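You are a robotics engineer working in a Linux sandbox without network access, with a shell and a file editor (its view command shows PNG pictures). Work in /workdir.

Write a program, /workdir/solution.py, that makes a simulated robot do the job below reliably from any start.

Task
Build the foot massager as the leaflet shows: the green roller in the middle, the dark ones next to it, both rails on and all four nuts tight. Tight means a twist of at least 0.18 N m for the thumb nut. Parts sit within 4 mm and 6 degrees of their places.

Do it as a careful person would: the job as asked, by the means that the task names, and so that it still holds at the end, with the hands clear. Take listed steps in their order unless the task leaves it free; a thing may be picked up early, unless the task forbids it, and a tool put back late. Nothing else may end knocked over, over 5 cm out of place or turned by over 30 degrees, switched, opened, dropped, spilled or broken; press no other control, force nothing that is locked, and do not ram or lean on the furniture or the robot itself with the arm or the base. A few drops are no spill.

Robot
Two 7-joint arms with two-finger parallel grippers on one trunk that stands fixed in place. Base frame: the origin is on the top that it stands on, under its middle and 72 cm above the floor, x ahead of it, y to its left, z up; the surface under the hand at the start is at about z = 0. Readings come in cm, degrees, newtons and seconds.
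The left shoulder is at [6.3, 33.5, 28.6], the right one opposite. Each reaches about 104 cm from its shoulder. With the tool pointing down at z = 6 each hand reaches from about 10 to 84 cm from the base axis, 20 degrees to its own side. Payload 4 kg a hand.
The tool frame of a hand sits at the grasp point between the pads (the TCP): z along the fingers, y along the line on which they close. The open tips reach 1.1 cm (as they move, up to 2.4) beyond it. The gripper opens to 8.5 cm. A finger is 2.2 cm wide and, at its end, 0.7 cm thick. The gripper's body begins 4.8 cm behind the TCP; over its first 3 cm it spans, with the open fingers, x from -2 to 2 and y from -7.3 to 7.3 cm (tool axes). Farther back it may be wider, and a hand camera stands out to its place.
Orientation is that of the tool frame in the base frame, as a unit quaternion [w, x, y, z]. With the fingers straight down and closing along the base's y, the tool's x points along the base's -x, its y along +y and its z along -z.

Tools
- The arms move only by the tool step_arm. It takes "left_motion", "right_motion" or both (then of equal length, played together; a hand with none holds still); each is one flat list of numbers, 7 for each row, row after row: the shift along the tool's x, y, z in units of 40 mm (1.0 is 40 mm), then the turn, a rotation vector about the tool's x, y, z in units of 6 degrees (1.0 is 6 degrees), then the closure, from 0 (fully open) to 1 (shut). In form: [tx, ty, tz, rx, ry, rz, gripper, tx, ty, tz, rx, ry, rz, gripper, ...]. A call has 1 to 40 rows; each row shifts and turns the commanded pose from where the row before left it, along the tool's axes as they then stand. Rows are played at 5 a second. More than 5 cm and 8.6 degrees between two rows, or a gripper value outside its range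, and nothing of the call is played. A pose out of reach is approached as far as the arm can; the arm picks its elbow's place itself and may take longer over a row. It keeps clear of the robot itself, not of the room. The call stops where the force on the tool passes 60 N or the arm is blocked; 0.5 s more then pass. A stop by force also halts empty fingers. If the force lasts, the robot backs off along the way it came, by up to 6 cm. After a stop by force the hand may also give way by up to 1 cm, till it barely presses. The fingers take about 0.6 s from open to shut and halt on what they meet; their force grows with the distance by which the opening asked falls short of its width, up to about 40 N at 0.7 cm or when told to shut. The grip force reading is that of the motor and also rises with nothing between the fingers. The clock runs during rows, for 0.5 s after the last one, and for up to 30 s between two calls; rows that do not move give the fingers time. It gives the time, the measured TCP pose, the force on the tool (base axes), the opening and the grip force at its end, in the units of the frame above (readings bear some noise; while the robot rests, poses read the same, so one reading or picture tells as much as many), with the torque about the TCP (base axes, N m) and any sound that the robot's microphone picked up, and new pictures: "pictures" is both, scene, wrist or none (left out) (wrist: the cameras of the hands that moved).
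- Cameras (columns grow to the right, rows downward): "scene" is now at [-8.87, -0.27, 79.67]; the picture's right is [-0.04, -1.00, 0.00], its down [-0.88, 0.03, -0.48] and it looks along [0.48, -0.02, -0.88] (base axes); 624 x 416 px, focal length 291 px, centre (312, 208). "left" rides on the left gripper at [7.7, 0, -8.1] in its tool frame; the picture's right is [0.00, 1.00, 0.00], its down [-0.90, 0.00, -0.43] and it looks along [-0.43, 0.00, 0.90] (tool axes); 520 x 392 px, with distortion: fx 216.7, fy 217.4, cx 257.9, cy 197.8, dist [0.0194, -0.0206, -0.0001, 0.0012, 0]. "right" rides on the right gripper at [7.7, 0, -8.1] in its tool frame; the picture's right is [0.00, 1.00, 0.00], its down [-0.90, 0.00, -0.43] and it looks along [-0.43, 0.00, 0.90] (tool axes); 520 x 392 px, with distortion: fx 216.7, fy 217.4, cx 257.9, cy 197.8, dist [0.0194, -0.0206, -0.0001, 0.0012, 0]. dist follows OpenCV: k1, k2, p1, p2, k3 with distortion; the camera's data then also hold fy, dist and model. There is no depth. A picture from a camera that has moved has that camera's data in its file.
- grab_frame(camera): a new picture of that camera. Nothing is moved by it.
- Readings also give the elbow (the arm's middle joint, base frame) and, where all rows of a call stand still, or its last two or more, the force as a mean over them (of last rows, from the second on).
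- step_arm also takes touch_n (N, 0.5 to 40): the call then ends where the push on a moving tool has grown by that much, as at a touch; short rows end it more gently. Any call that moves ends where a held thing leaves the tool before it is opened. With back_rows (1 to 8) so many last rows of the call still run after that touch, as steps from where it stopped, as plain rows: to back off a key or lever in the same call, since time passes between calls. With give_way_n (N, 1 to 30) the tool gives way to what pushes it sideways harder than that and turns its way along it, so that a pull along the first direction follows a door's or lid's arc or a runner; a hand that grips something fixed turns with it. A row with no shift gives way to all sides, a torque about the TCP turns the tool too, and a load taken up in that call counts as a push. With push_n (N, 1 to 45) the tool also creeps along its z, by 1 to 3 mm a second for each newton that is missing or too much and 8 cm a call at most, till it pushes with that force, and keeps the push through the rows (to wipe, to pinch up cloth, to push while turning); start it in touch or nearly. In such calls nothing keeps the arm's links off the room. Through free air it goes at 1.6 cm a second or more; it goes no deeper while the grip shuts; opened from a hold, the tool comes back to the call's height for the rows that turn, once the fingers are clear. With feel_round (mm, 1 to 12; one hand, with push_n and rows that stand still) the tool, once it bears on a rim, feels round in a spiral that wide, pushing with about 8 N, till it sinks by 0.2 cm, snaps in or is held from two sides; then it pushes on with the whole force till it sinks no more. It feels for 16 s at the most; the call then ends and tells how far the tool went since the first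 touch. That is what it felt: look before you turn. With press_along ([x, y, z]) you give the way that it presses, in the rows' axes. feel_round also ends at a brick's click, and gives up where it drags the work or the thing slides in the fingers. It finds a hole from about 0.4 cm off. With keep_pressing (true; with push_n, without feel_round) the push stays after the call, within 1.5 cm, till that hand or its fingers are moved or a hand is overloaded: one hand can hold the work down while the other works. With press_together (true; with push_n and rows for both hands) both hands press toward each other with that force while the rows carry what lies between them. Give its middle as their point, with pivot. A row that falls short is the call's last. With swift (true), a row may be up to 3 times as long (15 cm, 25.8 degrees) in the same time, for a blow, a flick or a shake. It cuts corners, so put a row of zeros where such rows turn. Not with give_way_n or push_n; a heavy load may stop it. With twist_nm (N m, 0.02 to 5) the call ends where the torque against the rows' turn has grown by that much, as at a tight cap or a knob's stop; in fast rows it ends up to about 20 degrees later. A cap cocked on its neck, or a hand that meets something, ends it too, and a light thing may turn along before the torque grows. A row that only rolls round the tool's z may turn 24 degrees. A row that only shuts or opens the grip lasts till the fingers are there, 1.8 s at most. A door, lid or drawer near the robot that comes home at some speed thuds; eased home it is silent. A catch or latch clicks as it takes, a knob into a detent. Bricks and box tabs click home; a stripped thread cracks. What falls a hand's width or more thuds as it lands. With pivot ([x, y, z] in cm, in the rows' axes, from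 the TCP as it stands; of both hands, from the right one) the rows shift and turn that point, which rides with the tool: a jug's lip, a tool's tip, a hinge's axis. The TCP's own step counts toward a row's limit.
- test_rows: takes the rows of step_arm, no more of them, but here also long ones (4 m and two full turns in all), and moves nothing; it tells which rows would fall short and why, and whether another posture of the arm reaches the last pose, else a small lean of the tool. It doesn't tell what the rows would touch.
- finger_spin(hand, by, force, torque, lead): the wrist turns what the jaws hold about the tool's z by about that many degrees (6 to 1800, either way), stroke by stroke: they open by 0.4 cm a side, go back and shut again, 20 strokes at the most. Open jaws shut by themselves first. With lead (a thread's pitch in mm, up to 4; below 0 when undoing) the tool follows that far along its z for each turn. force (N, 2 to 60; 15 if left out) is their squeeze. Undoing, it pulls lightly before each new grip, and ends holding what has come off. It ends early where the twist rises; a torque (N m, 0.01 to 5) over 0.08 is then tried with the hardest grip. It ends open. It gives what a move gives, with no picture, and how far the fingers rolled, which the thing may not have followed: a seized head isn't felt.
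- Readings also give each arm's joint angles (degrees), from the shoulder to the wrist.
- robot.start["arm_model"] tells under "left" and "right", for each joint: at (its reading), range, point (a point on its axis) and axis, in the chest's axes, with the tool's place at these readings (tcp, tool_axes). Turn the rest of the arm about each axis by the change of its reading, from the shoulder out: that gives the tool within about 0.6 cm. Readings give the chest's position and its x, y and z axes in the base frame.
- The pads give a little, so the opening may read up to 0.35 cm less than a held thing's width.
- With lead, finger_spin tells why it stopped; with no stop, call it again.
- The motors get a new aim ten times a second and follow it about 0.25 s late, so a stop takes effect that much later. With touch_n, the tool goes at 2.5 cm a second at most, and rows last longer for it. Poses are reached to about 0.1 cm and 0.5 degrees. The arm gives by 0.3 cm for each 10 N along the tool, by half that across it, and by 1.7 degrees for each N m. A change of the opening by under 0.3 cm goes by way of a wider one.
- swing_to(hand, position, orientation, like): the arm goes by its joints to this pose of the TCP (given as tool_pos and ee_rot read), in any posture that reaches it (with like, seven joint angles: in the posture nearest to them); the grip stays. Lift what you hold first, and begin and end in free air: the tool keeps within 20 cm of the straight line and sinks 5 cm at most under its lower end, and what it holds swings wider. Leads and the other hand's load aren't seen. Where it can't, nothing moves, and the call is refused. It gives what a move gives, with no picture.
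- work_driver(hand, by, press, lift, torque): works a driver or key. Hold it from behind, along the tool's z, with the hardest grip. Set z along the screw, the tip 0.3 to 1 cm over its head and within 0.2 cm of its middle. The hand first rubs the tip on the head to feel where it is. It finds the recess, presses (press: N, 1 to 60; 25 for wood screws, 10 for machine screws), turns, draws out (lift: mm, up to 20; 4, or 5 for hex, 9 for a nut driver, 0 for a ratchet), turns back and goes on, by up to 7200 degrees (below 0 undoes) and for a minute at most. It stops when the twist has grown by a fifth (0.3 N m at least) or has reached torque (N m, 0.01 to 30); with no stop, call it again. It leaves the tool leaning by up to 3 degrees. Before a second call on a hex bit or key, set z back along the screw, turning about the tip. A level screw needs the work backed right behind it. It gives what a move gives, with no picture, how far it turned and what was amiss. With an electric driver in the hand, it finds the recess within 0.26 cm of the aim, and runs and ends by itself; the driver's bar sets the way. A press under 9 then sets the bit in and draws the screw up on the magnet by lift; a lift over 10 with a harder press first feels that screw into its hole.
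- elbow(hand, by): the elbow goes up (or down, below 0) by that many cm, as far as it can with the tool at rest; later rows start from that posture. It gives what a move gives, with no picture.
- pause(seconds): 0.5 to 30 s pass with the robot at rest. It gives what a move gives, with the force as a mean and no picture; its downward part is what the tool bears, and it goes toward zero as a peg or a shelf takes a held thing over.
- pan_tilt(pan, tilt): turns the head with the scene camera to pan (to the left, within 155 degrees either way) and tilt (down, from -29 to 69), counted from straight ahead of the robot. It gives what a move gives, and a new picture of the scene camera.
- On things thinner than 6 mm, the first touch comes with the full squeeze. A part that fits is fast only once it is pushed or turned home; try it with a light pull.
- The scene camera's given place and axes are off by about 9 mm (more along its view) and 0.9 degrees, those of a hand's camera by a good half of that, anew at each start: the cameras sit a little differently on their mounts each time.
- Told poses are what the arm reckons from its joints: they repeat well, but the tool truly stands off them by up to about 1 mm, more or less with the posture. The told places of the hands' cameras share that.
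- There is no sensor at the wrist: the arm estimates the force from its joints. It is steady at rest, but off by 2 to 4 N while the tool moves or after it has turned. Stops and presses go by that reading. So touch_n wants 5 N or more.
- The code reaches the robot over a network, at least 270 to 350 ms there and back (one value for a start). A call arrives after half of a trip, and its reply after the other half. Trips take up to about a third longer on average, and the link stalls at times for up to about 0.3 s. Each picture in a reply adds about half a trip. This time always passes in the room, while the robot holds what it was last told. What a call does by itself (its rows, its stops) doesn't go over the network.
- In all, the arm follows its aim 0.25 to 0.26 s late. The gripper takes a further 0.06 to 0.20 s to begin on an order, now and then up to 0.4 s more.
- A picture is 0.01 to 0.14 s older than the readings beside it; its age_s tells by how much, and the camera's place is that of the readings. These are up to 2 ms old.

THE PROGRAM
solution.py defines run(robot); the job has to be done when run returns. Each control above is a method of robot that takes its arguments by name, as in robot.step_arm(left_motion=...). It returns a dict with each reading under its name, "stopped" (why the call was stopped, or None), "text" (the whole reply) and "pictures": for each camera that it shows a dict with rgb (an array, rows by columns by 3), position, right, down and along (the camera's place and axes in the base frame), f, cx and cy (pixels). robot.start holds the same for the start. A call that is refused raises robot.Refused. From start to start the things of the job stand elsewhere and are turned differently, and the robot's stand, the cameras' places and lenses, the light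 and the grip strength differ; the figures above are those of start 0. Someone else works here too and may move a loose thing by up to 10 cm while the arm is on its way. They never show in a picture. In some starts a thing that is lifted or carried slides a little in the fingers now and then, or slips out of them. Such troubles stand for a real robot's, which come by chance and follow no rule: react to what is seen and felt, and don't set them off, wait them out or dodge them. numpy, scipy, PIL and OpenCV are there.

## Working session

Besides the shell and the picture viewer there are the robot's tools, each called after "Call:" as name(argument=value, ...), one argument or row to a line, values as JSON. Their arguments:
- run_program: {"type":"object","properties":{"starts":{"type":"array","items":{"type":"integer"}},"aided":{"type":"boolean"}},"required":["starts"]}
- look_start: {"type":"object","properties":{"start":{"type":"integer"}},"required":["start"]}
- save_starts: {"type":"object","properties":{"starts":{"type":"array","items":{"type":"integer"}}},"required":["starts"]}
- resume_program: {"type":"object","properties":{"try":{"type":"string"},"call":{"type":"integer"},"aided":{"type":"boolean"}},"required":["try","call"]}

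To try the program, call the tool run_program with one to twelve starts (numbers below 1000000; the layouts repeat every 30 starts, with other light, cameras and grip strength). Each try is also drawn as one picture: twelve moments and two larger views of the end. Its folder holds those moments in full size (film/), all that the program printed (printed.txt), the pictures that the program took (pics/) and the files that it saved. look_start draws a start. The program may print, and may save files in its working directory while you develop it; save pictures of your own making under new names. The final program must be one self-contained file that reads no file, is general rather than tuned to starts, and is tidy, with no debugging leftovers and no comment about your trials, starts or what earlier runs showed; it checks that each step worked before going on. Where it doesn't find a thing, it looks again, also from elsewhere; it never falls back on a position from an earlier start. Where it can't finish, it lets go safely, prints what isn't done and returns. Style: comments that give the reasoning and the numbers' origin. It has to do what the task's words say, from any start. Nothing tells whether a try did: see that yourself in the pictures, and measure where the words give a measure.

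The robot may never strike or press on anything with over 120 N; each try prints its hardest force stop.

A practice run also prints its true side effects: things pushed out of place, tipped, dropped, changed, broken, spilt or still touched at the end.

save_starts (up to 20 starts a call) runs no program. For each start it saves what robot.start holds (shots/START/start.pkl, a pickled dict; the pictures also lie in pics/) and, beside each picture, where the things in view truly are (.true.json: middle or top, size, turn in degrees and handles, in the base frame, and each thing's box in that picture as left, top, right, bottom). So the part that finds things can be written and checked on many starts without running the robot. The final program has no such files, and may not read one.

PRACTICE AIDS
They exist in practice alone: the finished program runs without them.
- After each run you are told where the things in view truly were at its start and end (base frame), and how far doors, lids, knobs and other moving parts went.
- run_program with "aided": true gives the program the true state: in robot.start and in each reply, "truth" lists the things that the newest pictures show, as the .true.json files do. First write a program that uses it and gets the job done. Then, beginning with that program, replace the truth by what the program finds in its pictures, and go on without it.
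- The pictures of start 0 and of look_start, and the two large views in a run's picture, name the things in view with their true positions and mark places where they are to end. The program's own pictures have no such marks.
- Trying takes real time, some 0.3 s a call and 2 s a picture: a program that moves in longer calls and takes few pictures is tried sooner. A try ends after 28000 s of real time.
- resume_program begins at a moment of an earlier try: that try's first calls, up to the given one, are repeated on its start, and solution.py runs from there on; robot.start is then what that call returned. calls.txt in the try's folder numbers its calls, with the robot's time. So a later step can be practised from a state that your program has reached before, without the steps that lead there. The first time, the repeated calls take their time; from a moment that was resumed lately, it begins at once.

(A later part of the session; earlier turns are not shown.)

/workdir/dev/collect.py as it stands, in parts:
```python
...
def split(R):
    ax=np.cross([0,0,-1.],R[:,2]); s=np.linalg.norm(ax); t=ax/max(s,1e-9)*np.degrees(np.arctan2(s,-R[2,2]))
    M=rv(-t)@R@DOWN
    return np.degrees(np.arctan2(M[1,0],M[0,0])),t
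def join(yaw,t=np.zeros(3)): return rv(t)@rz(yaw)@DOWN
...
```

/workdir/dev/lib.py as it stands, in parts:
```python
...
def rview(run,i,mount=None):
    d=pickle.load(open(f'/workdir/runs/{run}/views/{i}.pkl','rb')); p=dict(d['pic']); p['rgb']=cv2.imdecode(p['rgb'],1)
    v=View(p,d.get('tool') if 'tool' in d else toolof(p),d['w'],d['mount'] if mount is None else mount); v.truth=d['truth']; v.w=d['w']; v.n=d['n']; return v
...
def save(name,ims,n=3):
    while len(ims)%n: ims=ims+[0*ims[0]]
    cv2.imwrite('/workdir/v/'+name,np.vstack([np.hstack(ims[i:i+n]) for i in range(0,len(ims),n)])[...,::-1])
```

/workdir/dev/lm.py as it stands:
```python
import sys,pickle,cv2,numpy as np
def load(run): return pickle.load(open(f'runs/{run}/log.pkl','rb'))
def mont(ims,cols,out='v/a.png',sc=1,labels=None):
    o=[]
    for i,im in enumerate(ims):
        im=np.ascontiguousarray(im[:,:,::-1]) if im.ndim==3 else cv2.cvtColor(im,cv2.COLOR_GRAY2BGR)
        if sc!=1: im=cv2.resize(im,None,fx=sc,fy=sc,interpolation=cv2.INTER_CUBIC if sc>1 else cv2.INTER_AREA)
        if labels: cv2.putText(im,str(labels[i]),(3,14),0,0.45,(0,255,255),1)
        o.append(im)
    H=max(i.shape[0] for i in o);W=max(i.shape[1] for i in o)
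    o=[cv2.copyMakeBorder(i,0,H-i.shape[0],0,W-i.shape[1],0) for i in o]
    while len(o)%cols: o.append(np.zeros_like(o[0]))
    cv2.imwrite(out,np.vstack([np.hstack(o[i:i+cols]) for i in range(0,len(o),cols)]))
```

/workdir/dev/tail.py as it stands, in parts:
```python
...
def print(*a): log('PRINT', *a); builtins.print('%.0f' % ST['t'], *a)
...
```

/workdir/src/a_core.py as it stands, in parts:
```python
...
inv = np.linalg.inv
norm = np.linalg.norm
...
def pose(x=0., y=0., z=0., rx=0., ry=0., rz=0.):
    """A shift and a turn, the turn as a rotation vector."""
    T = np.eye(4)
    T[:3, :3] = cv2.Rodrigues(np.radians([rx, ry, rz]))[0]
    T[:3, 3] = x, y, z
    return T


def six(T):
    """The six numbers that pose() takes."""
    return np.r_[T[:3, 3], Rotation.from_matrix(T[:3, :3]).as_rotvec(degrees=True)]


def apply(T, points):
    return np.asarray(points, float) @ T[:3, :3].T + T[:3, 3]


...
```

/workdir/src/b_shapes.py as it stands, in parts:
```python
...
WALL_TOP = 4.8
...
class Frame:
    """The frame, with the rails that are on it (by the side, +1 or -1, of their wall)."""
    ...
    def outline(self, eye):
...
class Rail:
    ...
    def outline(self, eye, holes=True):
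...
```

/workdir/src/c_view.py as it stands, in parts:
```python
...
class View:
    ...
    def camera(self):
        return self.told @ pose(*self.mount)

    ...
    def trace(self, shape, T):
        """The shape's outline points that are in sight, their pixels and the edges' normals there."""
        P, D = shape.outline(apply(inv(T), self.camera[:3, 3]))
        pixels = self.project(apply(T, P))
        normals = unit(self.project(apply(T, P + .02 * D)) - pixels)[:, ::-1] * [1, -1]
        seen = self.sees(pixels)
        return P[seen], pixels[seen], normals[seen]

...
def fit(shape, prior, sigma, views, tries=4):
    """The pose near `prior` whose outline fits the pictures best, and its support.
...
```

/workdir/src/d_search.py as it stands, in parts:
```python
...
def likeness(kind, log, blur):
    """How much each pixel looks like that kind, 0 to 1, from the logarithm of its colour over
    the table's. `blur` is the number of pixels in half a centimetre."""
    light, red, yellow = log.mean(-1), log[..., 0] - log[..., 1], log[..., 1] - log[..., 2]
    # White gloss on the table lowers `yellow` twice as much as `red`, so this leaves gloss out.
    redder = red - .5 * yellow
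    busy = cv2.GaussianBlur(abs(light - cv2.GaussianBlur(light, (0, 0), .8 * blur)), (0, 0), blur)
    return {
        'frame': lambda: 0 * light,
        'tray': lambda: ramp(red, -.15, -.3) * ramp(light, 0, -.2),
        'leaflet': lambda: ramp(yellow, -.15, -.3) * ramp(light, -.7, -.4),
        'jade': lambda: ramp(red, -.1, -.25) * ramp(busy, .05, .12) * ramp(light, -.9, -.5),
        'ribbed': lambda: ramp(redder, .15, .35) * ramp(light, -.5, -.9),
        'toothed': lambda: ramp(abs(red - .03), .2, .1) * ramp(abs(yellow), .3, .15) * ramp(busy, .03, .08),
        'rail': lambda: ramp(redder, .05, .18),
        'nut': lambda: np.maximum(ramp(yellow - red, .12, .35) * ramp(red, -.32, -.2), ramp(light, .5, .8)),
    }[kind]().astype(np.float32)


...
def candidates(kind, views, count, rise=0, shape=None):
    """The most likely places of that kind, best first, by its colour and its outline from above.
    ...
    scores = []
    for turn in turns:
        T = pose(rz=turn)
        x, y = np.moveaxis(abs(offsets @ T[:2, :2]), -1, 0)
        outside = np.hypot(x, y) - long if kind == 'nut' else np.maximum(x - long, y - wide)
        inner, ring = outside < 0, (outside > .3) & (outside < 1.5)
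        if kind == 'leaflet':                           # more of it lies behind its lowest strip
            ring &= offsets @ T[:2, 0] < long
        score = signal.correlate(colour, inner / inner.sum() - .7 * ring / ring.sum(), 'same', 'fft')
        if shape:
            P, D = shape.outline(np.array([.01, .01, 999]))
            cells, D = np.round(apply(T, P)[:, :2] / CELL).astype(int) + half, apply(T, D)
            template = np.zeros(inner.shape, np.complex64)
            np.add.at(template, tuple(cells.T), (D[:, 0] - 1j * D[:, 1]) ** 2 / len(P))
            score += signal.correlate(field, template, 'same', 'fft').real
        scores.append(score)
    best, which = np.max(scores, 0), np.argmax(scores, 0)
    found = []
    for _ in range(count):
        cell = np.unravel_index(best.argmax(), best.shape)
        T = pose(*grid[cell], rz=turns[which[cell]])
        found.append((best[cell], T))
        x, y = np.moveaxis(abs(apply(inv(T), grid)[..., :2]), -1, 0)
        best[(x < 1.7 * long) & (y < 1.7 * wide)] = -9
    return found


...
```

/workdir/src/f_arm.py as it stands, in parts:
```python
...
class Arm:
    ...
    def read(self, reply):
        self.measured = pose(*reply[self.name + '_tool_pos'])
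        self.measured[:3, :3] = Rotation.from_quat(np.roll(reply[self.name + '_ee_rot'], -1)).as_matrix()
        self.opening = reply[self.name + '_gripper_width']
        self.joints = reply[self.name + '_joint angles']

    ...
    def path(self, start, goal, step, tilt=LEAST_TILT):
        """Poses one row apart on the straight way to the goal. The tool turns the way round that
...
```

```bash
cd /workdir && cat layouts.txt | sed -n 1,32p | cut -c1-200 | head -14; cat > /tmp/a.py <<'E'
exec(open('/workdir/dev/lib.py').read())
run='021_start70'
ims=[]
for i in (0,1,2,3,7,8,9,10,11):
    v=rview(run,i); ims.append(cv2.resize(v.rgb.astype(np.uint8),None,fx=1,fy=1)); print(i,six(v.tool),v.w)
save('a.png',ims,3)
E
python /tmp/a.py; sed -n 1,12p runs/021_start70/joints.txt | cut -c1-250
```

```text
== 0 [46.34, 42.27, 30.06] [45.37, -7.61, 27.97] [-2.2, 61.3] [-0.02, -0.01, 28.57] 290.8 216.7
    massager frame [36.3, 3.3, 3.5] [27.0, 16.6, 6.9] -86.0 0 [0.0, 6.9]
    ribbed roller  [40.0, 39.4, 2.9] [3.4, 16.2, 3.4] -90.0 0 [1.2, 4.6]
    toothed roller [40.0, 33.2, 2.9] [3.4, 16.2, 3.4] -90.0 0 [1.2, 4.6]
    ribbed roller  [40.0, 27.0, 2.9] [3.4, 16.2, 3.4] -90.0 0 [1.2, 4.6]
    cover rail     [36.0, 46.5, 2.2] [27.0, 2.0, 0.9] 0.0 0 [1.7, 2.6]
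    toothed roller [40.0, -17.0, 2.9] [3.4, 16.2, 3.4] -90.0 0 [1.2, 4.6]
    jade roller    [40.0, -23.2, 2.9] [3.4, 16.2, 3.4] -90.0 0 [1.2, 4.6]
    cover rail     [34.5, -40.5, 1.5] [27.0, 2.0, 0.9] -22.0 5 [0.0, 3.0]
    thumb nut      [26.0, 28.0, 1.4] [2.6, 2.6, 1.8] -90.0 0 [0.5, 2.3]
    thumb nut      [26.0, 36.0, 1.4] [2.6, 2.6, 1.8] -90.0 0 [0.5, 2.3]
    thumb nut      [26.0, -18.0, 1.4] [2.6, 2.6, 1.8] -90.0 0 [0.5, 2.3]
    thumb nut      [26.8, -23.6, 1.4] [2.6, 2.6, 1.8] -131.0 0 [0.5, 2.3]
    foot massager  [60.9, 5.0, 13.3] [42.0, 19.3, 26.5] -90.0 0 [0.0, 26.5]
0 [ 41.94  29.45  30.05 180.    -0.18  -0.18] 8.51
1 [ 41.87 -29.46  30.09 179.77  -0.18  -0.36] 8.51
2 [  37.39   15.76   30.02 -179.88    0.36    0.18] 8.51
3 [  37.4   -15.74   30.02 -179.77   -0.36   -0.36] 8.51
7 [ 36.9   76.69  29.97 179.66  -0.18   0.36] 8.51
8 [  37.     16.7    29.99 -179.89   -0.     -0.18] 8.51
9 [  30.16   54.62   17.02 -136.21  117.5     0.18] 8.51
10 [  27.67   43.3    11.98 -179.37  -13.67   -0.  ] 8.51
11 [ 32.31  40.04  16.05 117.19 136.63   0.  ] 8.51
1 step_arm ([41.94, 29.45, 30.05], [-3.3, 8.7, -10.2, 98.4, 1.6, 73.1, -7.1], 8.51, [5.3, -4.8, -1.4]) ([41.87, -29.46, 30.09], [1.4, 8.5, -4.9, 98.5, 0.9, 73.2, -6.6], 8.51, [-1.0, 1.2, 0.7]) None
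2 step_arm ([37.39, 15.76, 30.02], [12.7, 8.9, -18.5, 98.7, 3.0, 73.0, -31.7], 8.51, [4.2, -4.8, -1.1]) ([37.4, -15.74, 30.02], [16.9, 8.3, -13.5, 99.1, 1.9, 72.5, -30.6], 8.51, [0.8, -0.1, 0.2]) None
3 step_arm ([30.06, 54.66, 17.01], [-95.0, 33.6, -75.9, 118.9, 39.1, 58.6, 80.3], 8.51, [3.7, -4.1, -0.5]) None
4 step_arm ([27.64, 43.23, 12.11], [-64.4, 15.9, -46.0, 137.2, 21.0, 33.4, -6.8], 8.51, [4.1, -4.2, -0.9]) None
5 step_arm ([32.34, 40.02, 16.03], [-40.2, 10.0, -28.2, 128.8, 6.9, 42.4, -91.3], 8.51, [2.0, -3.2, -2.2]) None
6 step_arm ([36.9, 76.69, 29.97], [-75.0, 37.7, -41.6, 63.0, 23.6, 87.3, 38.8], 8.51, [4.8, -3.6, -0.5]) ([37.0, 16.7, 29.99], [51.4, 41.1, -16.3, 49.3, 10.7, 90.6, -63.7], 8.51, [0.6, 1.1, 0.9]) None
7 step_arm ([30.16, 54.62, 17.02], [-92.3, 28.9, -69.1, 118.8, 33.6, 55.0, 86.6], 8.51, [3.5, -3.6, 0.2]) None
8 step_arm ([27.67, 43.3, 11.98], [-60.5, 15.1, -41.0, 137.3, 18.6, 32.6, -4.1], 8.51, [4.9, -3.8, -2.1]) None
9 step_arm ([37.03, 11.68, 29.99], [46.7, 34.3, -16.9, 61.6, 9.5, 85.1, -61.5], 8.51, [0.2, 0.8, 0.9]) None
10 step_arm ([32.31, 40.04, 16.05], [-38.3, 9.9, -26.1, 128.7, 6.5, 42.6, -90.9], 8.51, [3.2, -3.8, -2.2]) None
11 step_arm ([36.92, 76.66, 30.08], [-74.8, 37.2, -41.3, 63.4, 23.7, 86.9, 38.5], 8.51, [4.3, -4.4, -1.0]) ([37.01, 16.73, 30.0], [51.6, 41.1, -15.9, 49.2, 10.5, 90.6, -63.6], 8.51, [0.6, -0.1, 1.1]) None
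12 step_arm ([30.14, 54.69, 16.98], [-92.2, 28.7, -68.6, 118.8, 33.4, 54.8, 87.0], 8.51, [3.8, -0.9, -1.3]) None
```

View /workdir/v/a.png

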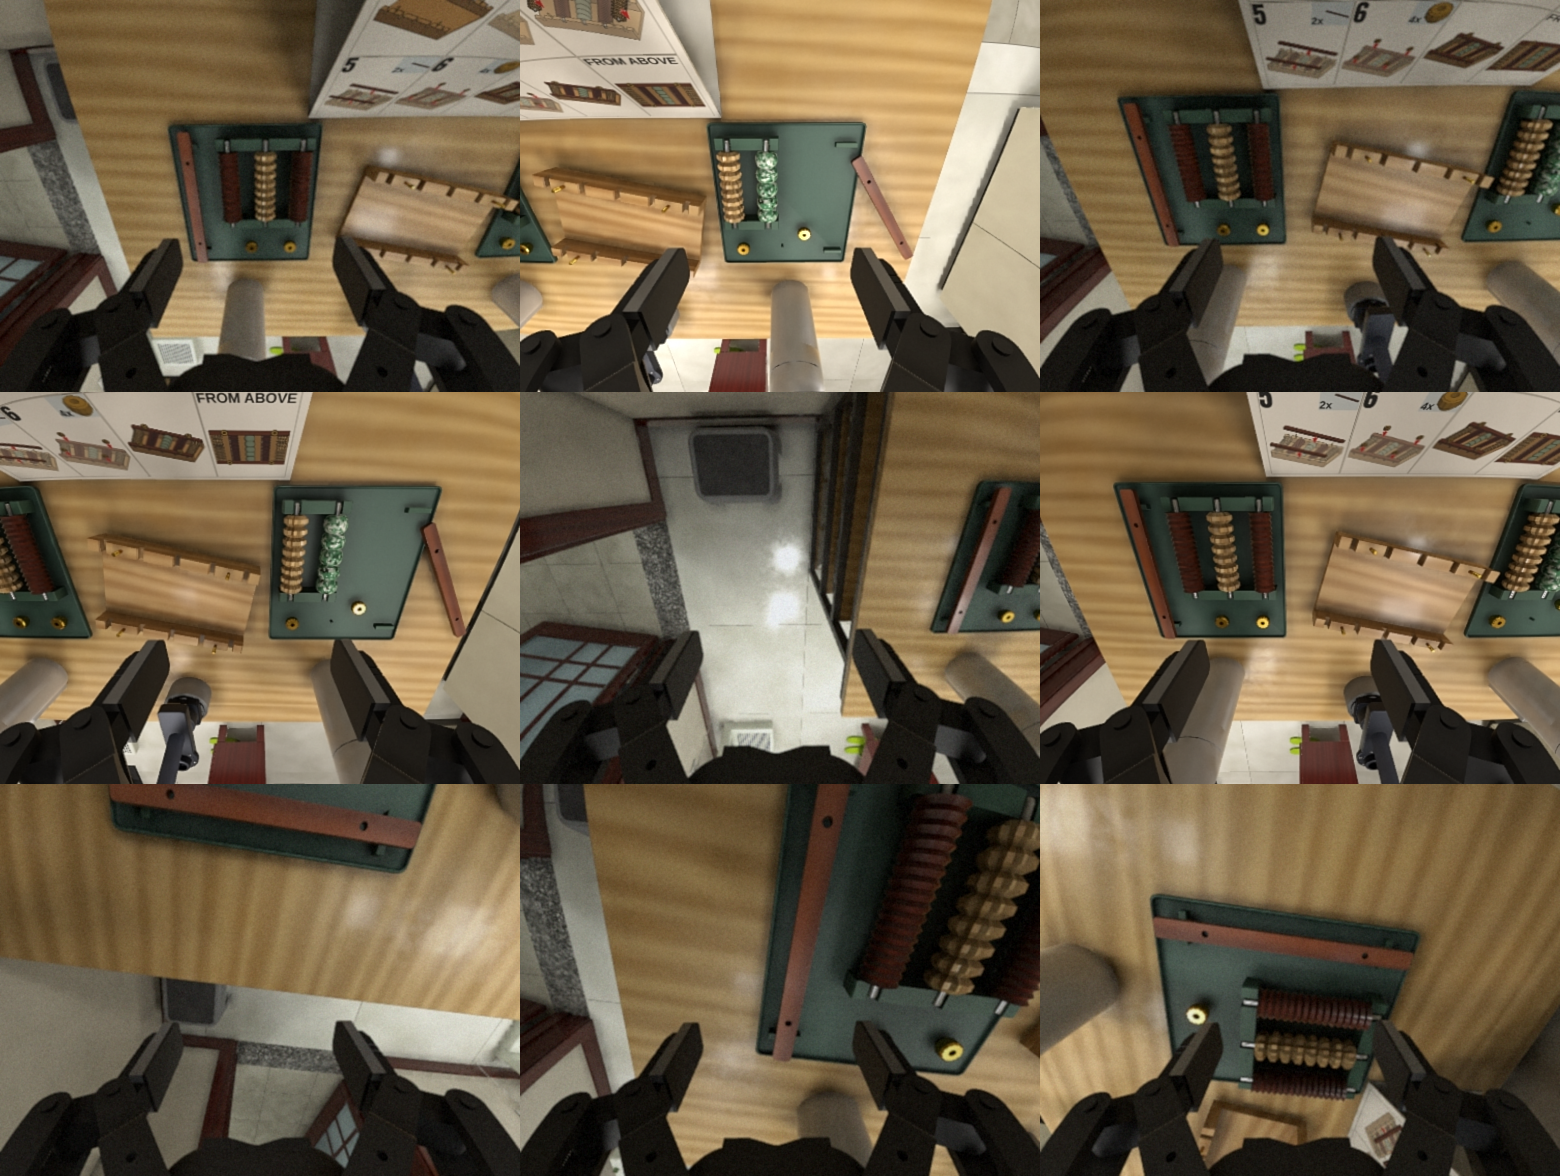

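```bash
cd /workdir && cat > /tmp/a.py <<'E'
exec(open('/workdir/dev/lib.py').read())
import os
cv2.setNumThreads(1)
runs=sorted(os.path.basename(r) for r in glob.glob('/workdir/runs/0[12]*_start*') if os.path.exists(r+'/views/1.pkl'))
seen=set(); out=[]
for run in runs[::-1]:
    s=int(run.split('start')[1])
    if s in seen: continue
    seen.add(s); out.append(run)
out=out[int(sys.argv[1])::2]
for run in out:
    for pair in ((0,1),(2,3)) if run=='021_start70' else ((0,1),):
        try: vs=[rview(run,i) for i in pair]
        except Exception as e: print(run,'err',e); continue
        tr=[t for v in vs for t in (v.truth or []) if 'frame' in t['name']]
        c=np.array(tr[0]['centre'][:2]) if tr else None
        line_=[]
        for sc,T in candidates('frame',vs,3,shape=Frame()):
            T=T@pose(z=-WALL_TOP)
            F,sh=fit(Frame(),T,[.6,.6,.3,.3,.3,2],vs)
            ss=[fit(Frame(),T,[.6,.6,.5,1,1,2],[v])[1] for v in vs]
            line_.append('%.2f d%.1f j%.2f s%.2f/%.2f'%(sc,norm(F[:2,3]-c) if c is not None else -1,sh,*ss))
        print(run,' | '.join(line_),flush=True)
E
(python /tmp/a.py 0 > /tmp/o0 & python /tmp/a.py 1 > /tmp/o1; wait); cat /tmp/o0 /tmp/o1
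```

```text
021_start80 0.21 d0.9 j0.65 s0.81/0.78 | 0.20 d28.9 j0.47 s0.50/0.51 | 0.15 d14.7 j0.45 s0.43/0.47
021_start76 0.20 d0.3 j0.59 s0.78/0.75 | 0.19 d49.2 j0.36 s0.36/0.00 | 0.16 d17.9 j0.33 s0.25/0.47
021_start73 0.21 d0.9 j0.60 s0.82/0.71 | 0.13 d30.1 j0.51 s0.51/0.00 | 0.13 d31.9 j0.35 s0.64/0.34
021_start70 0.17 d15.2 j0.48 s0.64/0.55 | 0.16 d35.6 j0.60 s0.60/0.00 | 0.16 d0.9 j0.61 s0.82/0.77
021_start70 0.18 d48.4 j0.66 s0.68/0.00 | 0.18 d0.7 j0.62 s0.82/0.85 | 0.17 d29.4 j0.55 s0.60/0.59
020_start89 0.24 d5.6 j0.59 s0.00/0.59 | 0.17 d17.0 j0.39 s0.21/0.46 | 0.17 d30.2 j0.52 s0.54/0.00
020_start87 0.22 d0.3 j0.77 s0.88/0.80 | 0.17 d33.4 j0.45 s0.50/0.00 | 0.16 d30.7 j0.36 s0.57/0.35
020_start79 0.34 d0.7 j0.78 s0.90/0.71 | 0.19 d15.4 j0.56 s0.73/0.55 | 0.17 d14.2 j0.75 s0.81/0.63
020_start75 0.29 d0.2 j0.69 s0.87/0.79 | 0.20 d14.8 j0.44 s0.52/0.56 | 0.14 d31.3 j0.36 s0.66/0.37
019_start57 0.23 d0.7 j0.55 s0.88/0.75 | 0.19 d34.8 j0.44 s0.46/0.00 | 0.17 d31.4 j0.38 s0.58/0.35
019_start54 0.29 d0.4 j0.59 s0.86/0.77 | 0.19 d15.1 j0.54 s0.66/0.68 | 0.16 d35.0 j0.44 s0.44/0.00
019_start47 0.31 d0.9 j0.69 s0.83/0.77 | 0.18 d14.9 j0.52 s0.57/0.67 | 0.17 d43.7 j0.37 s0.00/0.38
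019_start38 0.31 d0.6 j0.66 s0.83/0.76 | 0.21 d14.3 j0.64 s0.75/0.70 | 0.19 d49.1 j0.41 s0.41/0.00
019_start34 0.29 d0.6 j0.73 s0.82/0.74 | 0.17 d14.9 j0.53 s0.48/0.63 | 0.15 d35.2 j0.38 s0.40/0.00
018_start36 0.29 d0.3 j0.81 s0.11/0.82 | 0.22 d33.1 j0.52 s0.50/0.00 | 0.16 d29.2 j0.32 s0.00/0.35
017_start6 0.32 d0.1 j0.66 s0.77/0.80 | 0.18 d36.8 j0.42 s0.47/0.40 | 0.18 d27.7 j0.28 s0.00/0.30
017_start3 0.28 d0.3 j0.66 s0.83/0.76 | 0.18 d14.6 j0.53 s0.61/0.64 | 0.16 d27.6 j0.37 s0.38/0.53
017_start23 0.31 d0.7 j0.60 s0.86/0.81 | 0.19 d50.2 j0.43 s0.43/0.00 | 0.18 d15.3 j0.69 s0.79/0.81
017_start1 0.25 d0.4 j0.67 s0.88/0.79 | 0.19 d14.4 j0.59 s0.74/0.68 | 0.18 d49.4 j0.50 s0.46/0.00
021_start78 0.27 d0.8 j0.61 s0.86/0.77 | 0.17 d27.9 j0.34 s0.49/0.47 | 0.17 d14.7 j0.56 s0.69/0.62
021_start74 0.18 d1.4 j0.48 s0.81/0.76 | 0.17 d48.1 j0.35 s0.35/0.00 | 0.15 d43.4 j0.46 s0.00/0.46
021_start72 0.24 d0.2 j0.67 s0.86/0.82 | 0.21 d50.4 j0.44 s0.45/0.00 | 0.18 d14.7 j0.42 s0.55/0.57
021_start69 0.21 d0.9 j0.64 s0.86/0.73 | 0.18 d35.0 j0.53 s0.57/0.00 | 0.15 d15.3 j0.51 s0.50/0.62
020_start88 0.21 d0.3 j0.63 s0.85/0.72 | 0.17 d15.6 j0.42 s0.47/0.53 | 0.15 d49.1 j0.46 s0.48/0.00
020_start82 0.24 d0.3 j0.70 s0.88/0.78 | 0.17 d14.8 j0.58 s0.62/0.68 | 0.15 d31.0 j0.41 s0.48/0.00
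020_start77 0.18 d31.9 j0.44 s0.00/0.44 | 0.17 d0.3 j0.63 s0.87/0.73 | 0.16 d33.5 j0.48 s0.49/0.00
020_start64 0.18 d50.4 j0.46 s0.47/0.00 | 0.17 d0.6 j0.56 s0.84/0.65 | 0.15 d28.9 j0.33 s0.00/0.34
019_start56 0.24 d1.7 j0.57 s0.88/0.78 | 0.18 d15.4 j0.52 s0.77/0.74 | 0.14 d24.2 j0.27 s0.53/0.30
019_start49 0.27 d0.3 j0.56 s0.86/0.70 | 0.17 d14.4 j0.45 s0.79/0.50 | 0.17 d34.2 j0.39 s0.41/0.00
019_start45 0.27 d0.4 j0.63 s0.88/0.78 | 0.18 d15.0 j0.47 s0.71/0.80 | 0.14 d34.8 j0.37 s0.00/0.37
019_start35 0.31 d0.2 j0.66 s0.86/0.69 | 0.19 d16.4 j0.42 s0.43/0.46 | 0.18 d43.5 j0.34 s0.00/0.34
019_start32 0.26 d0.6 j0.67 s0.85/0.82 | 0.19 d29.5 j0.41 s0.42/0.57 | 0.18 d16.0 j0.40 s0.49/0.46
017_start7 0.18 d29.5 j0.48 s0.47/0.00 | 0.18 d0.9 j0.63 s0.87/0.79 | 0.14 d24.3 j0.32 s0.64/0.35
017_start4 0.36 d0.5 j0.66 s0.89/0.76 | 0.21 d15.1 j0.53 s0.52/0.68 | 0.19 d50.3 j0.45 s0.46/0.00
017_start28 0.30 d0.5 j0.72 s0.84/0.74 | 0.20 d14.9 j0.51 s0.60/0.62 | 0.16 d29.4 j0.38 s0.40/0.00
017_start11 0.23 d0.7 j0.63 s0.79/0.83 | 0.17 d49.2 j0.35 s0.36/0.00 | 0.16 d33.0 j0.36 s0.00/0.36
015_start0 0.29 d0.3 j0.66 s0.88/0.84 | 0.17 d14.7 j0.74 s0.83/0.81 | 0.17 d34.2 j0.49 s0.49/0.00
```

```bash
cd /workdir && cat > /tmp/a.py <<'E'
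exec(open('/workdir/dev/lib.py').read())
import os,re
cv2.setNumThreads(1)
_lk=likeness
def likeness(kind,log,blur):
    if kind=='frame': return -.5*np.maximum(_lk('tray',log,blur),_lk('leaflet',log,blur))
    return _lk(kind,log,blur)
runs=sorted(os.path.basename(r) for r in glob.glob('/workdir/runs/0[12]*_start*') if os.path.exists(r+'/views/1.pkl'))
seen=set(); out=[]
for run in runs[::-1]:
    s=int(run.split('start')[1])
    if s in seen: continue
    seen.add(s); out.append(run)
out=out[int(sys.argv[1])::2]
for run in out:
    for pair in ((0,1),(2,3)) if run in('021_start70','020_start89') else ((0,1),):
        vs=[rview(run,i) for i in pair]
        tr=[t for v in vs for t in (v.truth or []) if 'frame' in t['name']]
        c=np.array(tr[0]['centre'][:2]) if tr else None
        line_=[]; t0=time.process_time()
        for v in vs:
          L=[]
          for sc,T in candidates('frame',[v],3,shape=Frame()):
            T=T@pose(z=-WALL_TOP)
            F,sh=fit(Frame(),T,[.6,.6,.5,1,1,2],[v])
            fr=len(v.trace(Frame(),F)[0])/len(Frame().outline(apply(inv(F),v.camera[:3,3]))[0])
            L.append('%.2f d%4.1f s%.2f f%.2f'%(sc,norm(F[:2,3]-c),sh,fr*sh))
          line_.append(' | '.join(L))
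        print(run[4:],'\n        '.join(line_),flush=True)
E
(python /tmp/a.py 0 > /tmp/o0 & python /tmp/a.py 1 > /tmp/o1; wait); cat /tmp/o0 /tmp/o1
```

```text
start80 0.26 d23.1 s0.45 f0.38 | 0.16 d48.5 s0.48 f0.16 | 0.15 d43.4 s0.28 f0.23
        0.26 d 0.6 s0.78 f0.61 | 0.20 d49.0 s0.30 f0.29 | 0.17 d15.8 s0.44 f0.43
start76 0.35 d49.4 s0.36 f0.36 | 0.21 d 0.2 s0.78 f0.59 | 0.18 d24.1 s0.39 f0.35
        0.24 d 0.6 s0.75 f0.60 | 0.19 d48.1 s0.29 f0.28 | 0.16 d14.9 s0.59 f0.51
start73 0.32 d 1.1 s0.82 f0.66 | 0.25 d48.2 s0.50 f0.41 | 0.17 d15.8 s0.55 f0.47
        0.19 d 5.4 s0.53 f0.42 | 0.17 d47.3 s0.19 f0.16 | 0.14 d15.8 s0.33 f0.27
start70 0.26 d50.2 s0.50 f0.49 | 0.22 d 0.3 s0.82 f0.64 | 0.21 d15.0 s0.64 f0.49
        0.25 d13.3 s0.36 f0.35 | 0.21 d48.2 s0.18 f0.13 | 0.18 d48.2 s0.31 f0.31
start70 0.27 d 0.1 s0.82 f0.66 | 0.24 d49.2 s0.68 f0.57 | 0.18 d15.1 s0.61 f0.61
        0.27 d11.8 s0.26 f0.26 | 0.16 d48.3 s0.28 f0.22 | 0.15 d35.7 s0.58 f0.15
start89 0.21 d49.0 s0.61 f0.50 | 0.19 d12.4 s0.39 f0.19 | 0.18 d39.9 s0.38 f0.30
        0.25 d 5.7 s0.59 f0.47 | 0.18 d48.5 s0.20 f0.14 | 0.14 d16.7 s0.46 f0.36
start89 0.29 d 0.6 s0.87 f0.68 | 0.23 d48.8 s0.47 f0.39 | 0.19 d14.5 s0.60 f0.58
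        0.25 d 5.7 s0.61 f0.48 | 0.17 d48.0 s0.16 f0.13 | 0.14 d16.6 s0.46 f0.36
start87 0.27 d 0.3 s0.88 f0.66 | 0.25 d15.1 s0.68 f0.68 | 0.18 d50.8 s0.51 f0.48
        0.21 d10.7 s0.59 f0.43 | 0.19 d49.7 s0.28 f0.28 | 0.17 d38.4 s0.32 f0.21
start79 0.34 d 0.7 s0.90 f0.84 | 0.28 d49.1 s0.45 f0.45 | 0.20 d24.5 s0.45 f0.45
        0.26 d 0.5 s0.71 f0.59 | 0.21 d17.8 s0.46 f0.46 | 0.17 d48.5 s0.37 f0.32
start75 0.32 d 0.2 s0.87 f0.71 | 0.24 d47.9 s0.48 f0.39 | 0.15 d37.2 s0.42 f0.23
        0.28 d11.3 s0.53 f0.46 | 0.19 d48.2 s0.21 f0.14 | 0.17 d52.0 s0.17 f0.15
start57 0.28 d 0.6 s0.88 f0.71 | 0.20 d15.3 s0.68 f0.65 | 0.19 d26.1 s0.47 f0.47
        0.24 d 5.9 s0.61 f0.49 | 0.21 d51.2 s0.36 f0.36 | 0.17 d38.5 s0.40 f0.20
start54 0.28 d49.5 s0.47 f0.47 | 0.24 d 0.3 s0.86 f0.74 | 0.16 d18.7 s0.44 f0.44
        0.30 d 0.4 s0.77 f0.67 | 0.22 d47.7 s0.31 f0.31 | 0.19 d15.6 s0.51 f0.45
start47 0.28 d 4.7 s0.59 f0.48 | 0.25 d47.6 s0.38 f0.38 | 0.17 d15.8 s0.43 f0.38
        0.27 d 0.4 s0.77 f0.63 | 0.21 d50.6 s0.27 f0.27 | 0.20 d15.8 s0.55 f0.53
start38 0.32 d49.1 s0.41 f0.41 | 0.30 d 0.6 s0.83 f0.64 | 0.19 d29.4 s0.43 f0.43
        0.40 d 0.5 s0.76 f0.75 | 0.18 d48.6 s0.32 f0.31 | 0.16 d15.3 s0.66 f0.38
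start34 0.29 d50.3 s0.38 f0.38 | 0.27 d 0.6 s0.82 f0.67 | 0.15 d24.8 s0.44 f0.44
        0.26 d 5.9 s0.57 f0.57 | 0.19 d44.9 s0.29 f0.29 | 0.17 d35.1 s0.46 f0.23
start36 0.25 d27.2 s0.52 f0.38 | 0.20 d57.3 s0.27 f0.27 | 0.16 d52.8 s0.25 f0.24
        0.30 d 5.3 s0.65 f0.59 | 0.21 d37.3 s0.29 f0.29 | 0.18 d49.7 s0.22 f0.21
start6 0.31 d51.9 s0.43 f0.43 | 0.19 d 6.3 s0.54 f0.41 | 0.18 d38.8 s0.32 f0.21
        0.31 d 0.1 s0.80 f0.80 | 0.19 d45.8 s0.41 f0.35 | 0.15 d38.2 s0.23 f0.14
start3 0.25 d 0.7 s0.83 f0.67 | 0.25 d50.5 s0.34 f0.34 | 0.16 d15.8 s0.46 f0.45
        0.27 d 0.1 s0.76 f0.61 | 0.19 d50.8 s0.22 f0.20 | 0.17 d14.8 s0.64 f0.47
start23 0.32 d50.3 s0.43 f0.43 | 0.23 d11.7 s0.52 f0.52 | 0.17 d35.5 s0.33 f0.20
        0.35 d 0.5 s0.81 f0.81 | 0.19 d47.7 s0.17 f0.16 | 0.17 d14.4 s0.61 f0.43
start1 0.34 d49.2 s0.46 f0.46 | 0.27 d 0.7 s0.88 f0.71 | 0.21 d15.9 s0.59 f0.57
        0.28 d 5.2 s0.62 f0.51 | 0.19 d48.9 s0.32 f0.32 | 0.18 d16.4 s0.51 f0.45
start78 0.33 d48.7 s0.41 f0.41 | 0.30 d 0.4 s0.86 f0.69 | 0.21 d14.4 s0.69 f0.54
        0.30 d 0.7 s0.77 f0.61 | 0.22 d50.0 s0.28 f0.25 | 0.17 d16.2 s0.50 f0.48
start74 0.28 d48.1 s0.35 f0.35 | 0.23 d 1.0 s0.81 f0.74 | 0.15 d23.2 s0.42 f0.42
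        0.27 d 5.5 s0.57 f0.53 | 0.16 d49.3 s0.30 f0.30 | 0.15 d15.3 s0.56 f0.28
start72 0.32 d50.4 s0.45 f0.38 | 0.21 d12.9 s0.25 f0.25 | 0.14 d41.4 s0.28 f0.16
        0.28 d 0.2 s0.82 f0.65 | 0.20 d45.5 s0.21 f0.18 | 0.18 d44.7 s0.34 f0.27
start69 0.24 d24.2 s0.46 f0.43 | 0.17 d43.6 s0.37 f0.30 | 0.15 d 0.7 s0.85 f0.35
        0.25 d 0.8 s0.74 f0.59 | 0.20 d49.3 s0.32 f0.30 | 0.18 d16.0 s0.52 f0.51
start88 0.30 d49.0 s0.48 f0.48 | 0.25 d 0.4 s0.86 f0.67 | 0.16 d15.6 s0.50 f0.31
        0.28 d 0.7 s0.73 f0.57 | 0.23 d15.8 s0.43 f0.43 | 0.19 d50.1 s0.30 f0.27
start82 0.35 d 0.3 s0.88 f0.70 | 0.26 d50.4 s0.42 f0.40 | 0.20 d15.0 s0.63 f0.60
        0.26 d 5.8 s0.63 f0.54 | 0.19 d16.2 s0.53 f0.43 | 0.17 d52.2 s0.29 f0.29
start77 0.26 d48.5 s0.45 f0.44 | 0.23 d 0.3 s0.88 f0.68 | 0.16 d14.6 s0.63 f0.52
        0.25 d11.9 s0.29 f0.29 | 0.20 d50.3 s0.29 f0.29 | 0.15 d41.8 s0.25 f0.14
start64 0.34 d50.3 s0.47 f0.47 | 0.23 d 0.4 s0.84 f0.67 | 0.14 d24.9 s0.54 f0.47
        0.25 d 0.3 s0.65 f0.53 | 0.19 d45.9 s0.27 f0.27 | 0.19 d34.2 s0.32 f0.18
start56 0.32 d 0.2 s0.88 f0.78 | 0.28 d49.2 s0.34 f0.33 | 0.17 d14.9 s0.76 f0.45
        0.30 d 5.1 s0.60 f0.58 | 0.20 d48.7 s0.31 f0.31 | 0.15 d13.1 s0.55 f0.42
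start49 0.30 d 0.3 s0.86 f0.73 | 0.24 d48.8 s0.45 f0.45 | 0.17 d16.1 s0.48 f0.32
        0.25 d 0.4 s0.70 f0.63 | 0.20 d16.2 s0.40 f0.39 | 0.16 d48.8 s0.31 f0.31
start45 0.40 d 0.3 s0.88 f0.88 | 0.28 d48.1 s0.40 f0.37 | 0.20 d15.2 s0.67 f0.46
        0.21 d 5.8 s0.61 f0.56 | 0.18 d50.3 s0.27 f0.27 | 0.17 d54.0 s0.35 f0.21
start35 0.40 d 0.3 s0.86 f0.86 | 0.22 d48.1 s0.60 f0.53 | 0.19 d15.8 s0.48 f0.37
        0.21 d49.6 s0.20 f0.19 | 0.20 d10.6 s0.42 f0.37 | 0.14 d38.1 s0.37 f0.18
start32 0.31 d49.1 s0.38 f0.36 | 0.24 d23.8 s0.35 f0.35 | 0.21 d 0.6 s0.85 f0.51
        0.32 d 0.2 s0.82 f0.73 | 0.25 d14.9 s0.59 f0.59 | 0.21 d46.9 s0.48 f0.44
start7 0.30 d48.7 s0.42 f0.42 | 0.28 d 0.9 s0.87 f0.73 | 0.18 d24.1 s0.43 f0.43
        0.28 d 5.1 s0.63 f0.62 | 0.22 d48.0 s0.30 f0.30 | 0.16 d15.3 s0.71 f0.36
start4 0.34 d50.3 s0.46 f0.46 | 0.30 d 0.5 s0.89 f0.73 | 0.17 d24.7 s0.52 f0.52
        0.32 d 6.0 s0.62 f0.62 | 0.20 d45.1 s0.38 f0.38 | 0.16 d14.3 s0.68 f0.37
start28 0.31 d48.6 s0.41 f0.41 | 0.27 d 0.5 s0.84 f0.70 | 0.18 d16.1 s0.44 f0.42
        0.32 d 0.2 s0.73 f0.61 | 0.26 d16.1 s0.48 f0.43 | 0.20 d49.3 s0.30 f0.30
start11 0.32 d49.2 s0.36 f0.36 | 0.21 d 5.5 s0.63 f0.44 | 0.20 d16.8 s0.38 f0.38
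        0.31 d 0.5 s0.83 f0.79 | 0.18 d49.4 s0.31 f0.31 | 0.17 d14.5 s0.67 f0.44
start0 0.39 d 0.3 s0.88 f0.83 | 0.24 d49.1 s0.50 f0.50 | 0.20 d14.8 s0.62 f0.47
        0.31 d 5.3 s0.68 f0.58 | 0.18 d46.9 s0.31 f0.31 | 0.18 d15.8 s0.51 f0.37
```

```bash
cd /workdir && cat > /tmp/a.py <<'E'
exec(open('/workdir/dev/lib.py').read())
import os,re
cv2.setNumThreads(1)
src=open('/workdir/src/d_search.py').read()
src=src.replace("'frame': lambda: 0 * light,","'frame': lambda: -.3 * np.maximum(likeness('tray', log, blur), likeness('leaflet', log, blur)),")
src=src.replace("best[(x < 1.7 * long) & (y < 1.7 * wide)] = -9","best[(x < 3) & (y < 3)] = -9").replace("- .7 * ring / ring.sum()","- .7 * ring / ring.sum() * (kind != 'frame')")
exec(src)
runs=sorted(os.path.basename(r) for r in glob.glob('/workdir/runs/0[12]*_start*') if os.path.exists(r+'/views/1.pkl'))
seen=set(); out=[]
for run in runs[::-1]:
    s=int(run.split('start')[1])
    if s in seen: continue
    seen.add(s); out.append(run)
out=out[int(sys.argv[1])::2]
for run in out:
    for pair in ((0,1),(2,3)) if run in('021_start70','020_start89') else ((0,1),):
        vs=[rview(run,i) for i in pair]
        tr=[t for v in vs for t in (v.truth or []) if 'frame' in t['name']]
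        c=np.array(tr[0]['centre'][:2]) if tr else None
        L=[]; t0=time.process_time()
        for n,(sc,T) in enumerate(candidates('frame',vs,8,shape=Frame())):
            T=T@pose(z=-WALL_TOP); r=[]
            for v in vs:
                F,sh=fit(Frame(),T,[.6,.6,.5,1,1,2],[v],2)
                fr=len(v.trace(Frame(),F)[0])/len(Frame().outline(apply(inv(F),v.camera[:3,3]))[0]); r.append((sh,fr))
            r=np.array(r); L.append((norm(T[:2,3]-c),n,sc,(r[:,0]*r[:,1]).sum()/r[:,1].sum(),(r[:,0]*r[:,1]).mean()))
        L.sort(); f=max(L[1:],key=lambda l:l[4]); g=max(L[1:],key=lambda l:l[3])
        print(run[4:],'%.1fs'%(time.process_time()-t0),' | '.join('d%4.1f #%d %.2f s%.2f f%.2f'%l for l in (L[0],f,g)),flush=True)
E
(python /tmp/a.py 0 > /tmp/o0 & python /tmp/a.py 1 > /tmp/o1; wait); cat /tmp/o0 /tmp/o1
```

```text
start80 4.4s d 0.6 #0 0.21 s0.79 f0.43 | d 5.3 #2 0.19 s0.56 f0.38 | d 5.3 #2 0.19 s0.56 f0.38
start76 3.9s d 0.8 #0 0.17 s0.76 f0.60 | d 5.3 #2 0.14 s0.53 f0.42 | d 5.3 #2 0.14 s0.53 f0.42
start73 4.2s d 1.0 #0 0.18 s0.76 f0.61 | d 5.4 #5 0.10 s0.58 f0.46 | d12.5 #3 0.10 s0.66 f0.30
start70 4.1s d 1.0 #0 0.14 s0.80 f0.62 | d14.7 #2 0.12 s0.59 f0.51 | d13.8 #7 0.08 s0.71 f0.23
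start70 3.9s d 0.6 #0 0.18 s0.83 f0.70 | d 6.3 #3 0.15 s0.57 f0.46 | d49.1 #4 0.13 s0.68 f0.28
start89 2.7s d 0.9 #1 0.24 s0.78 f0.32 | d 6.1 #2 0.19 s0.62 f0.28 | d14.1 #4 0.12 s0.79 f0.17
start89 3.7s d 1.0 #0 0.17 s0.82 f0.64 | d 5.4 #1 0.15 s0.63 f0.50 | d 5.4 #1 0.15 s0.63 f0.50
start87 4.2s d 0.4 #0 0.20 s0.84 f0.64 | d14.9 #3 0.11 s0.67 f0.52 | d14.4 #7 0.09 s0.69 f0.31
start79 3.3s d 0.7 #0 0.33 s0.81 f0.72 | d 5.3 #1 0.26 s0.61 f0.55 | d14.1 #4 0.17 s0.74 f0.34
start75 3.5s d 0.2 #0 0.27 s0.83 f0.67 | d 5.4 #1 0.22 s0.63 f0.52 | d14.8 #4 0.13 s0.79 f0.34
start57 3.4s d 0.6 #0 0.22 s0.82 f0.64 | d 6.4 #2 0.15 s0.64 f0.50 | d14.9 #4 0.11 s0.69 f0.32
start54 3.4s d 0.4 #0 0.27 s0.82 f0.71 | d 5.6 #2 0.20 s0.62 f0.51 | d14.3 #6 0.12 s0.81 f0.37
start47 3.7s d 0.8 #0 0.29 s0.80 f0.67 | d 6.3 #1 0.24 s0.62 f0.50 | d14.3 #3 0.13 s0.80 f0.31
start38 3.1s d 0.5 #0 0.30 s0.79 f0.70 | d 5.8 #2 0.24 s0.56 f0.50 | d14.2 #3 0.16 s0.72 f0.36
start34 3.2s d 0.7 #0 0.28 s0.77 f0.69 | d 4.8 #2 0.19 s0.57 f0.51 | d14.4 #4 0.13 s0.64 f0.38
start36 2.9s d 0.1 #0 0.29 s0.81 f0.33 | d 5.5 #1 0.26 s0.65 f0.30 | d14.6 #5 0.13 s0.85 f0.13
start6 3.4s d 0.2 #0 0.32 s0.79 f0.61 | d 5.6 #2 0.23 s0.54 f0.48 | d14.8 #5 0.14 s0.63 f0.38
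start3 4.4s d 0.4 #0 0.26 s0.80 f0.64 | d 5.7 #2 0.19 s0.61 f0.48 | d15.0 #3 0.12 s0.78 f0.28
start23 4.1s d 0.5 #0 0.31 s0.83 f0.69 | d 5.9 #2 0.24 s0.63 f0.55 | d 5.5 #1 0.27 s0.65 f0.49
start1 3.5s d 0.2 #0 0.24 s0.84 f0.69 | d14.9 #5 0.13 s0.71 f0.54 | d13.9 #7 0.11 s0.83 f0.30
start78 4.3s d 0.5 #0 0.25 s0.82 f0.65 | d14.7 #6 0.12 s0.65 f0.52 | d15.1 #4 0.14 s0.78 f0.27
start74 4.3s d 1.7 #0 0.18 s0.79 f0.67 | d 7.7 #5 0.14 s0.59 f0.51 | d 3.6 #1 0.16 s0.60 f0.46
start72 3.9s d 0.4 #0 0.24 s0.84 f0.65 | d 5.7 #2 0.19 s0.63 f0.50 | d 5.7 #2 0.19 s0.63 f0.50
start69 4.4s d 0.8 #0 0.21 s0.77 f0.47 | d 5.3 #2 0.18 s0.59 f0.43 | d 5.3 #2 0.18 s0.59 f0.43
start88 3.9s d 0.4 #0 0.19 s0.78 f0.62 | d 6.3 #1 0.17 s0.61 f0.46 | d 6.3 #1 0.17 s0.61 f0.46
start82 3.5s d 0.4 #0 0.22 s0.83 f0.69 | d 6.5 #1 0.16 s0.62 f0.53 | d15.0 #3 0.13 s0.62 f0.50
start77 4.2s d 0.5 #0 0.14 s0.80 f0.62 | d14.8 #6 0.08 s0.63 f0.51 | d 5.0 #1 0.12 s0.65 f0.49
start64 3.3s d 0.3 #0 0.16 s0.74 f0.60 | d 4.6 #3 0.14 s0.56 f0.45 | d 4.6 #3 0.14 s0.56 f0.45
start56 3.3s d 0.7 #0 0.22 s0.83 f0.72 | d 5.1 #2 0.18 s0.63 f0.53 | d15.3 #4 0.14 s0.76 f0.35
start49 3.9s d 0.2 #0 0.26 s0.77 f0.68 | d 5.8 #1 0.22 s0.58 f0.49 | d14.7 #5 0.13 s0.62 f0.38
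start45 3.1s d 0.3 #0 0.26 s0.84 f0.75 | d 6.0 #2 0.20 s0.63 f0.56 | d 5.7 #1 0.24 s0.65 f0.51
start35 3.5s d 0.2 #0 0.29 s0.80 f0.62 | d 5.6 #2 0.23 s0.57 f0.49 | d14.9 #3 0.15 s0.59 f0.34
start32 3.3s d 0.6 #0 0.26 s0.83 f0.62 | d 5.5 #1 0.23 s0.57 f0.46 | d 5.5 #2 0.21 s0.58 f0.39
start7 2.9s d 0.3 #0 0.17 s0.83 f0.70 | d 5.1 #2 0.14 s0.67 f0.54 | d 5.1 #2 0.14 s0.67 f0.54
start4 3.0s d 0.5 #0 0.35 s0.82 f0.73 | d 5.1 #2 0.24 s0.65 f0.57 | d14.4 #5 0.16 s0.70 f0.42
start28 3.3s d 0.4 #0 0.28 s0.79 f0.65 | d 5.5 #2 0.22 s0.59 f0.49 | d14.5 #5 0.13 s0.80 f0.30
start11 3.3s d 0.6 #0 0.22 s0.81 f0.76 | d 5.7 #1 0.19 s0.61 f0.52 | d14.3 #7 0.11 s0.66 f0.43
start0 4.7s d 0.5 #0 0.29 s0.86 f0.73 | d 5.1 #1 0.24 s0.70 f0.57 | d 5.1 #1 0.24 s0.70 f0.57
```

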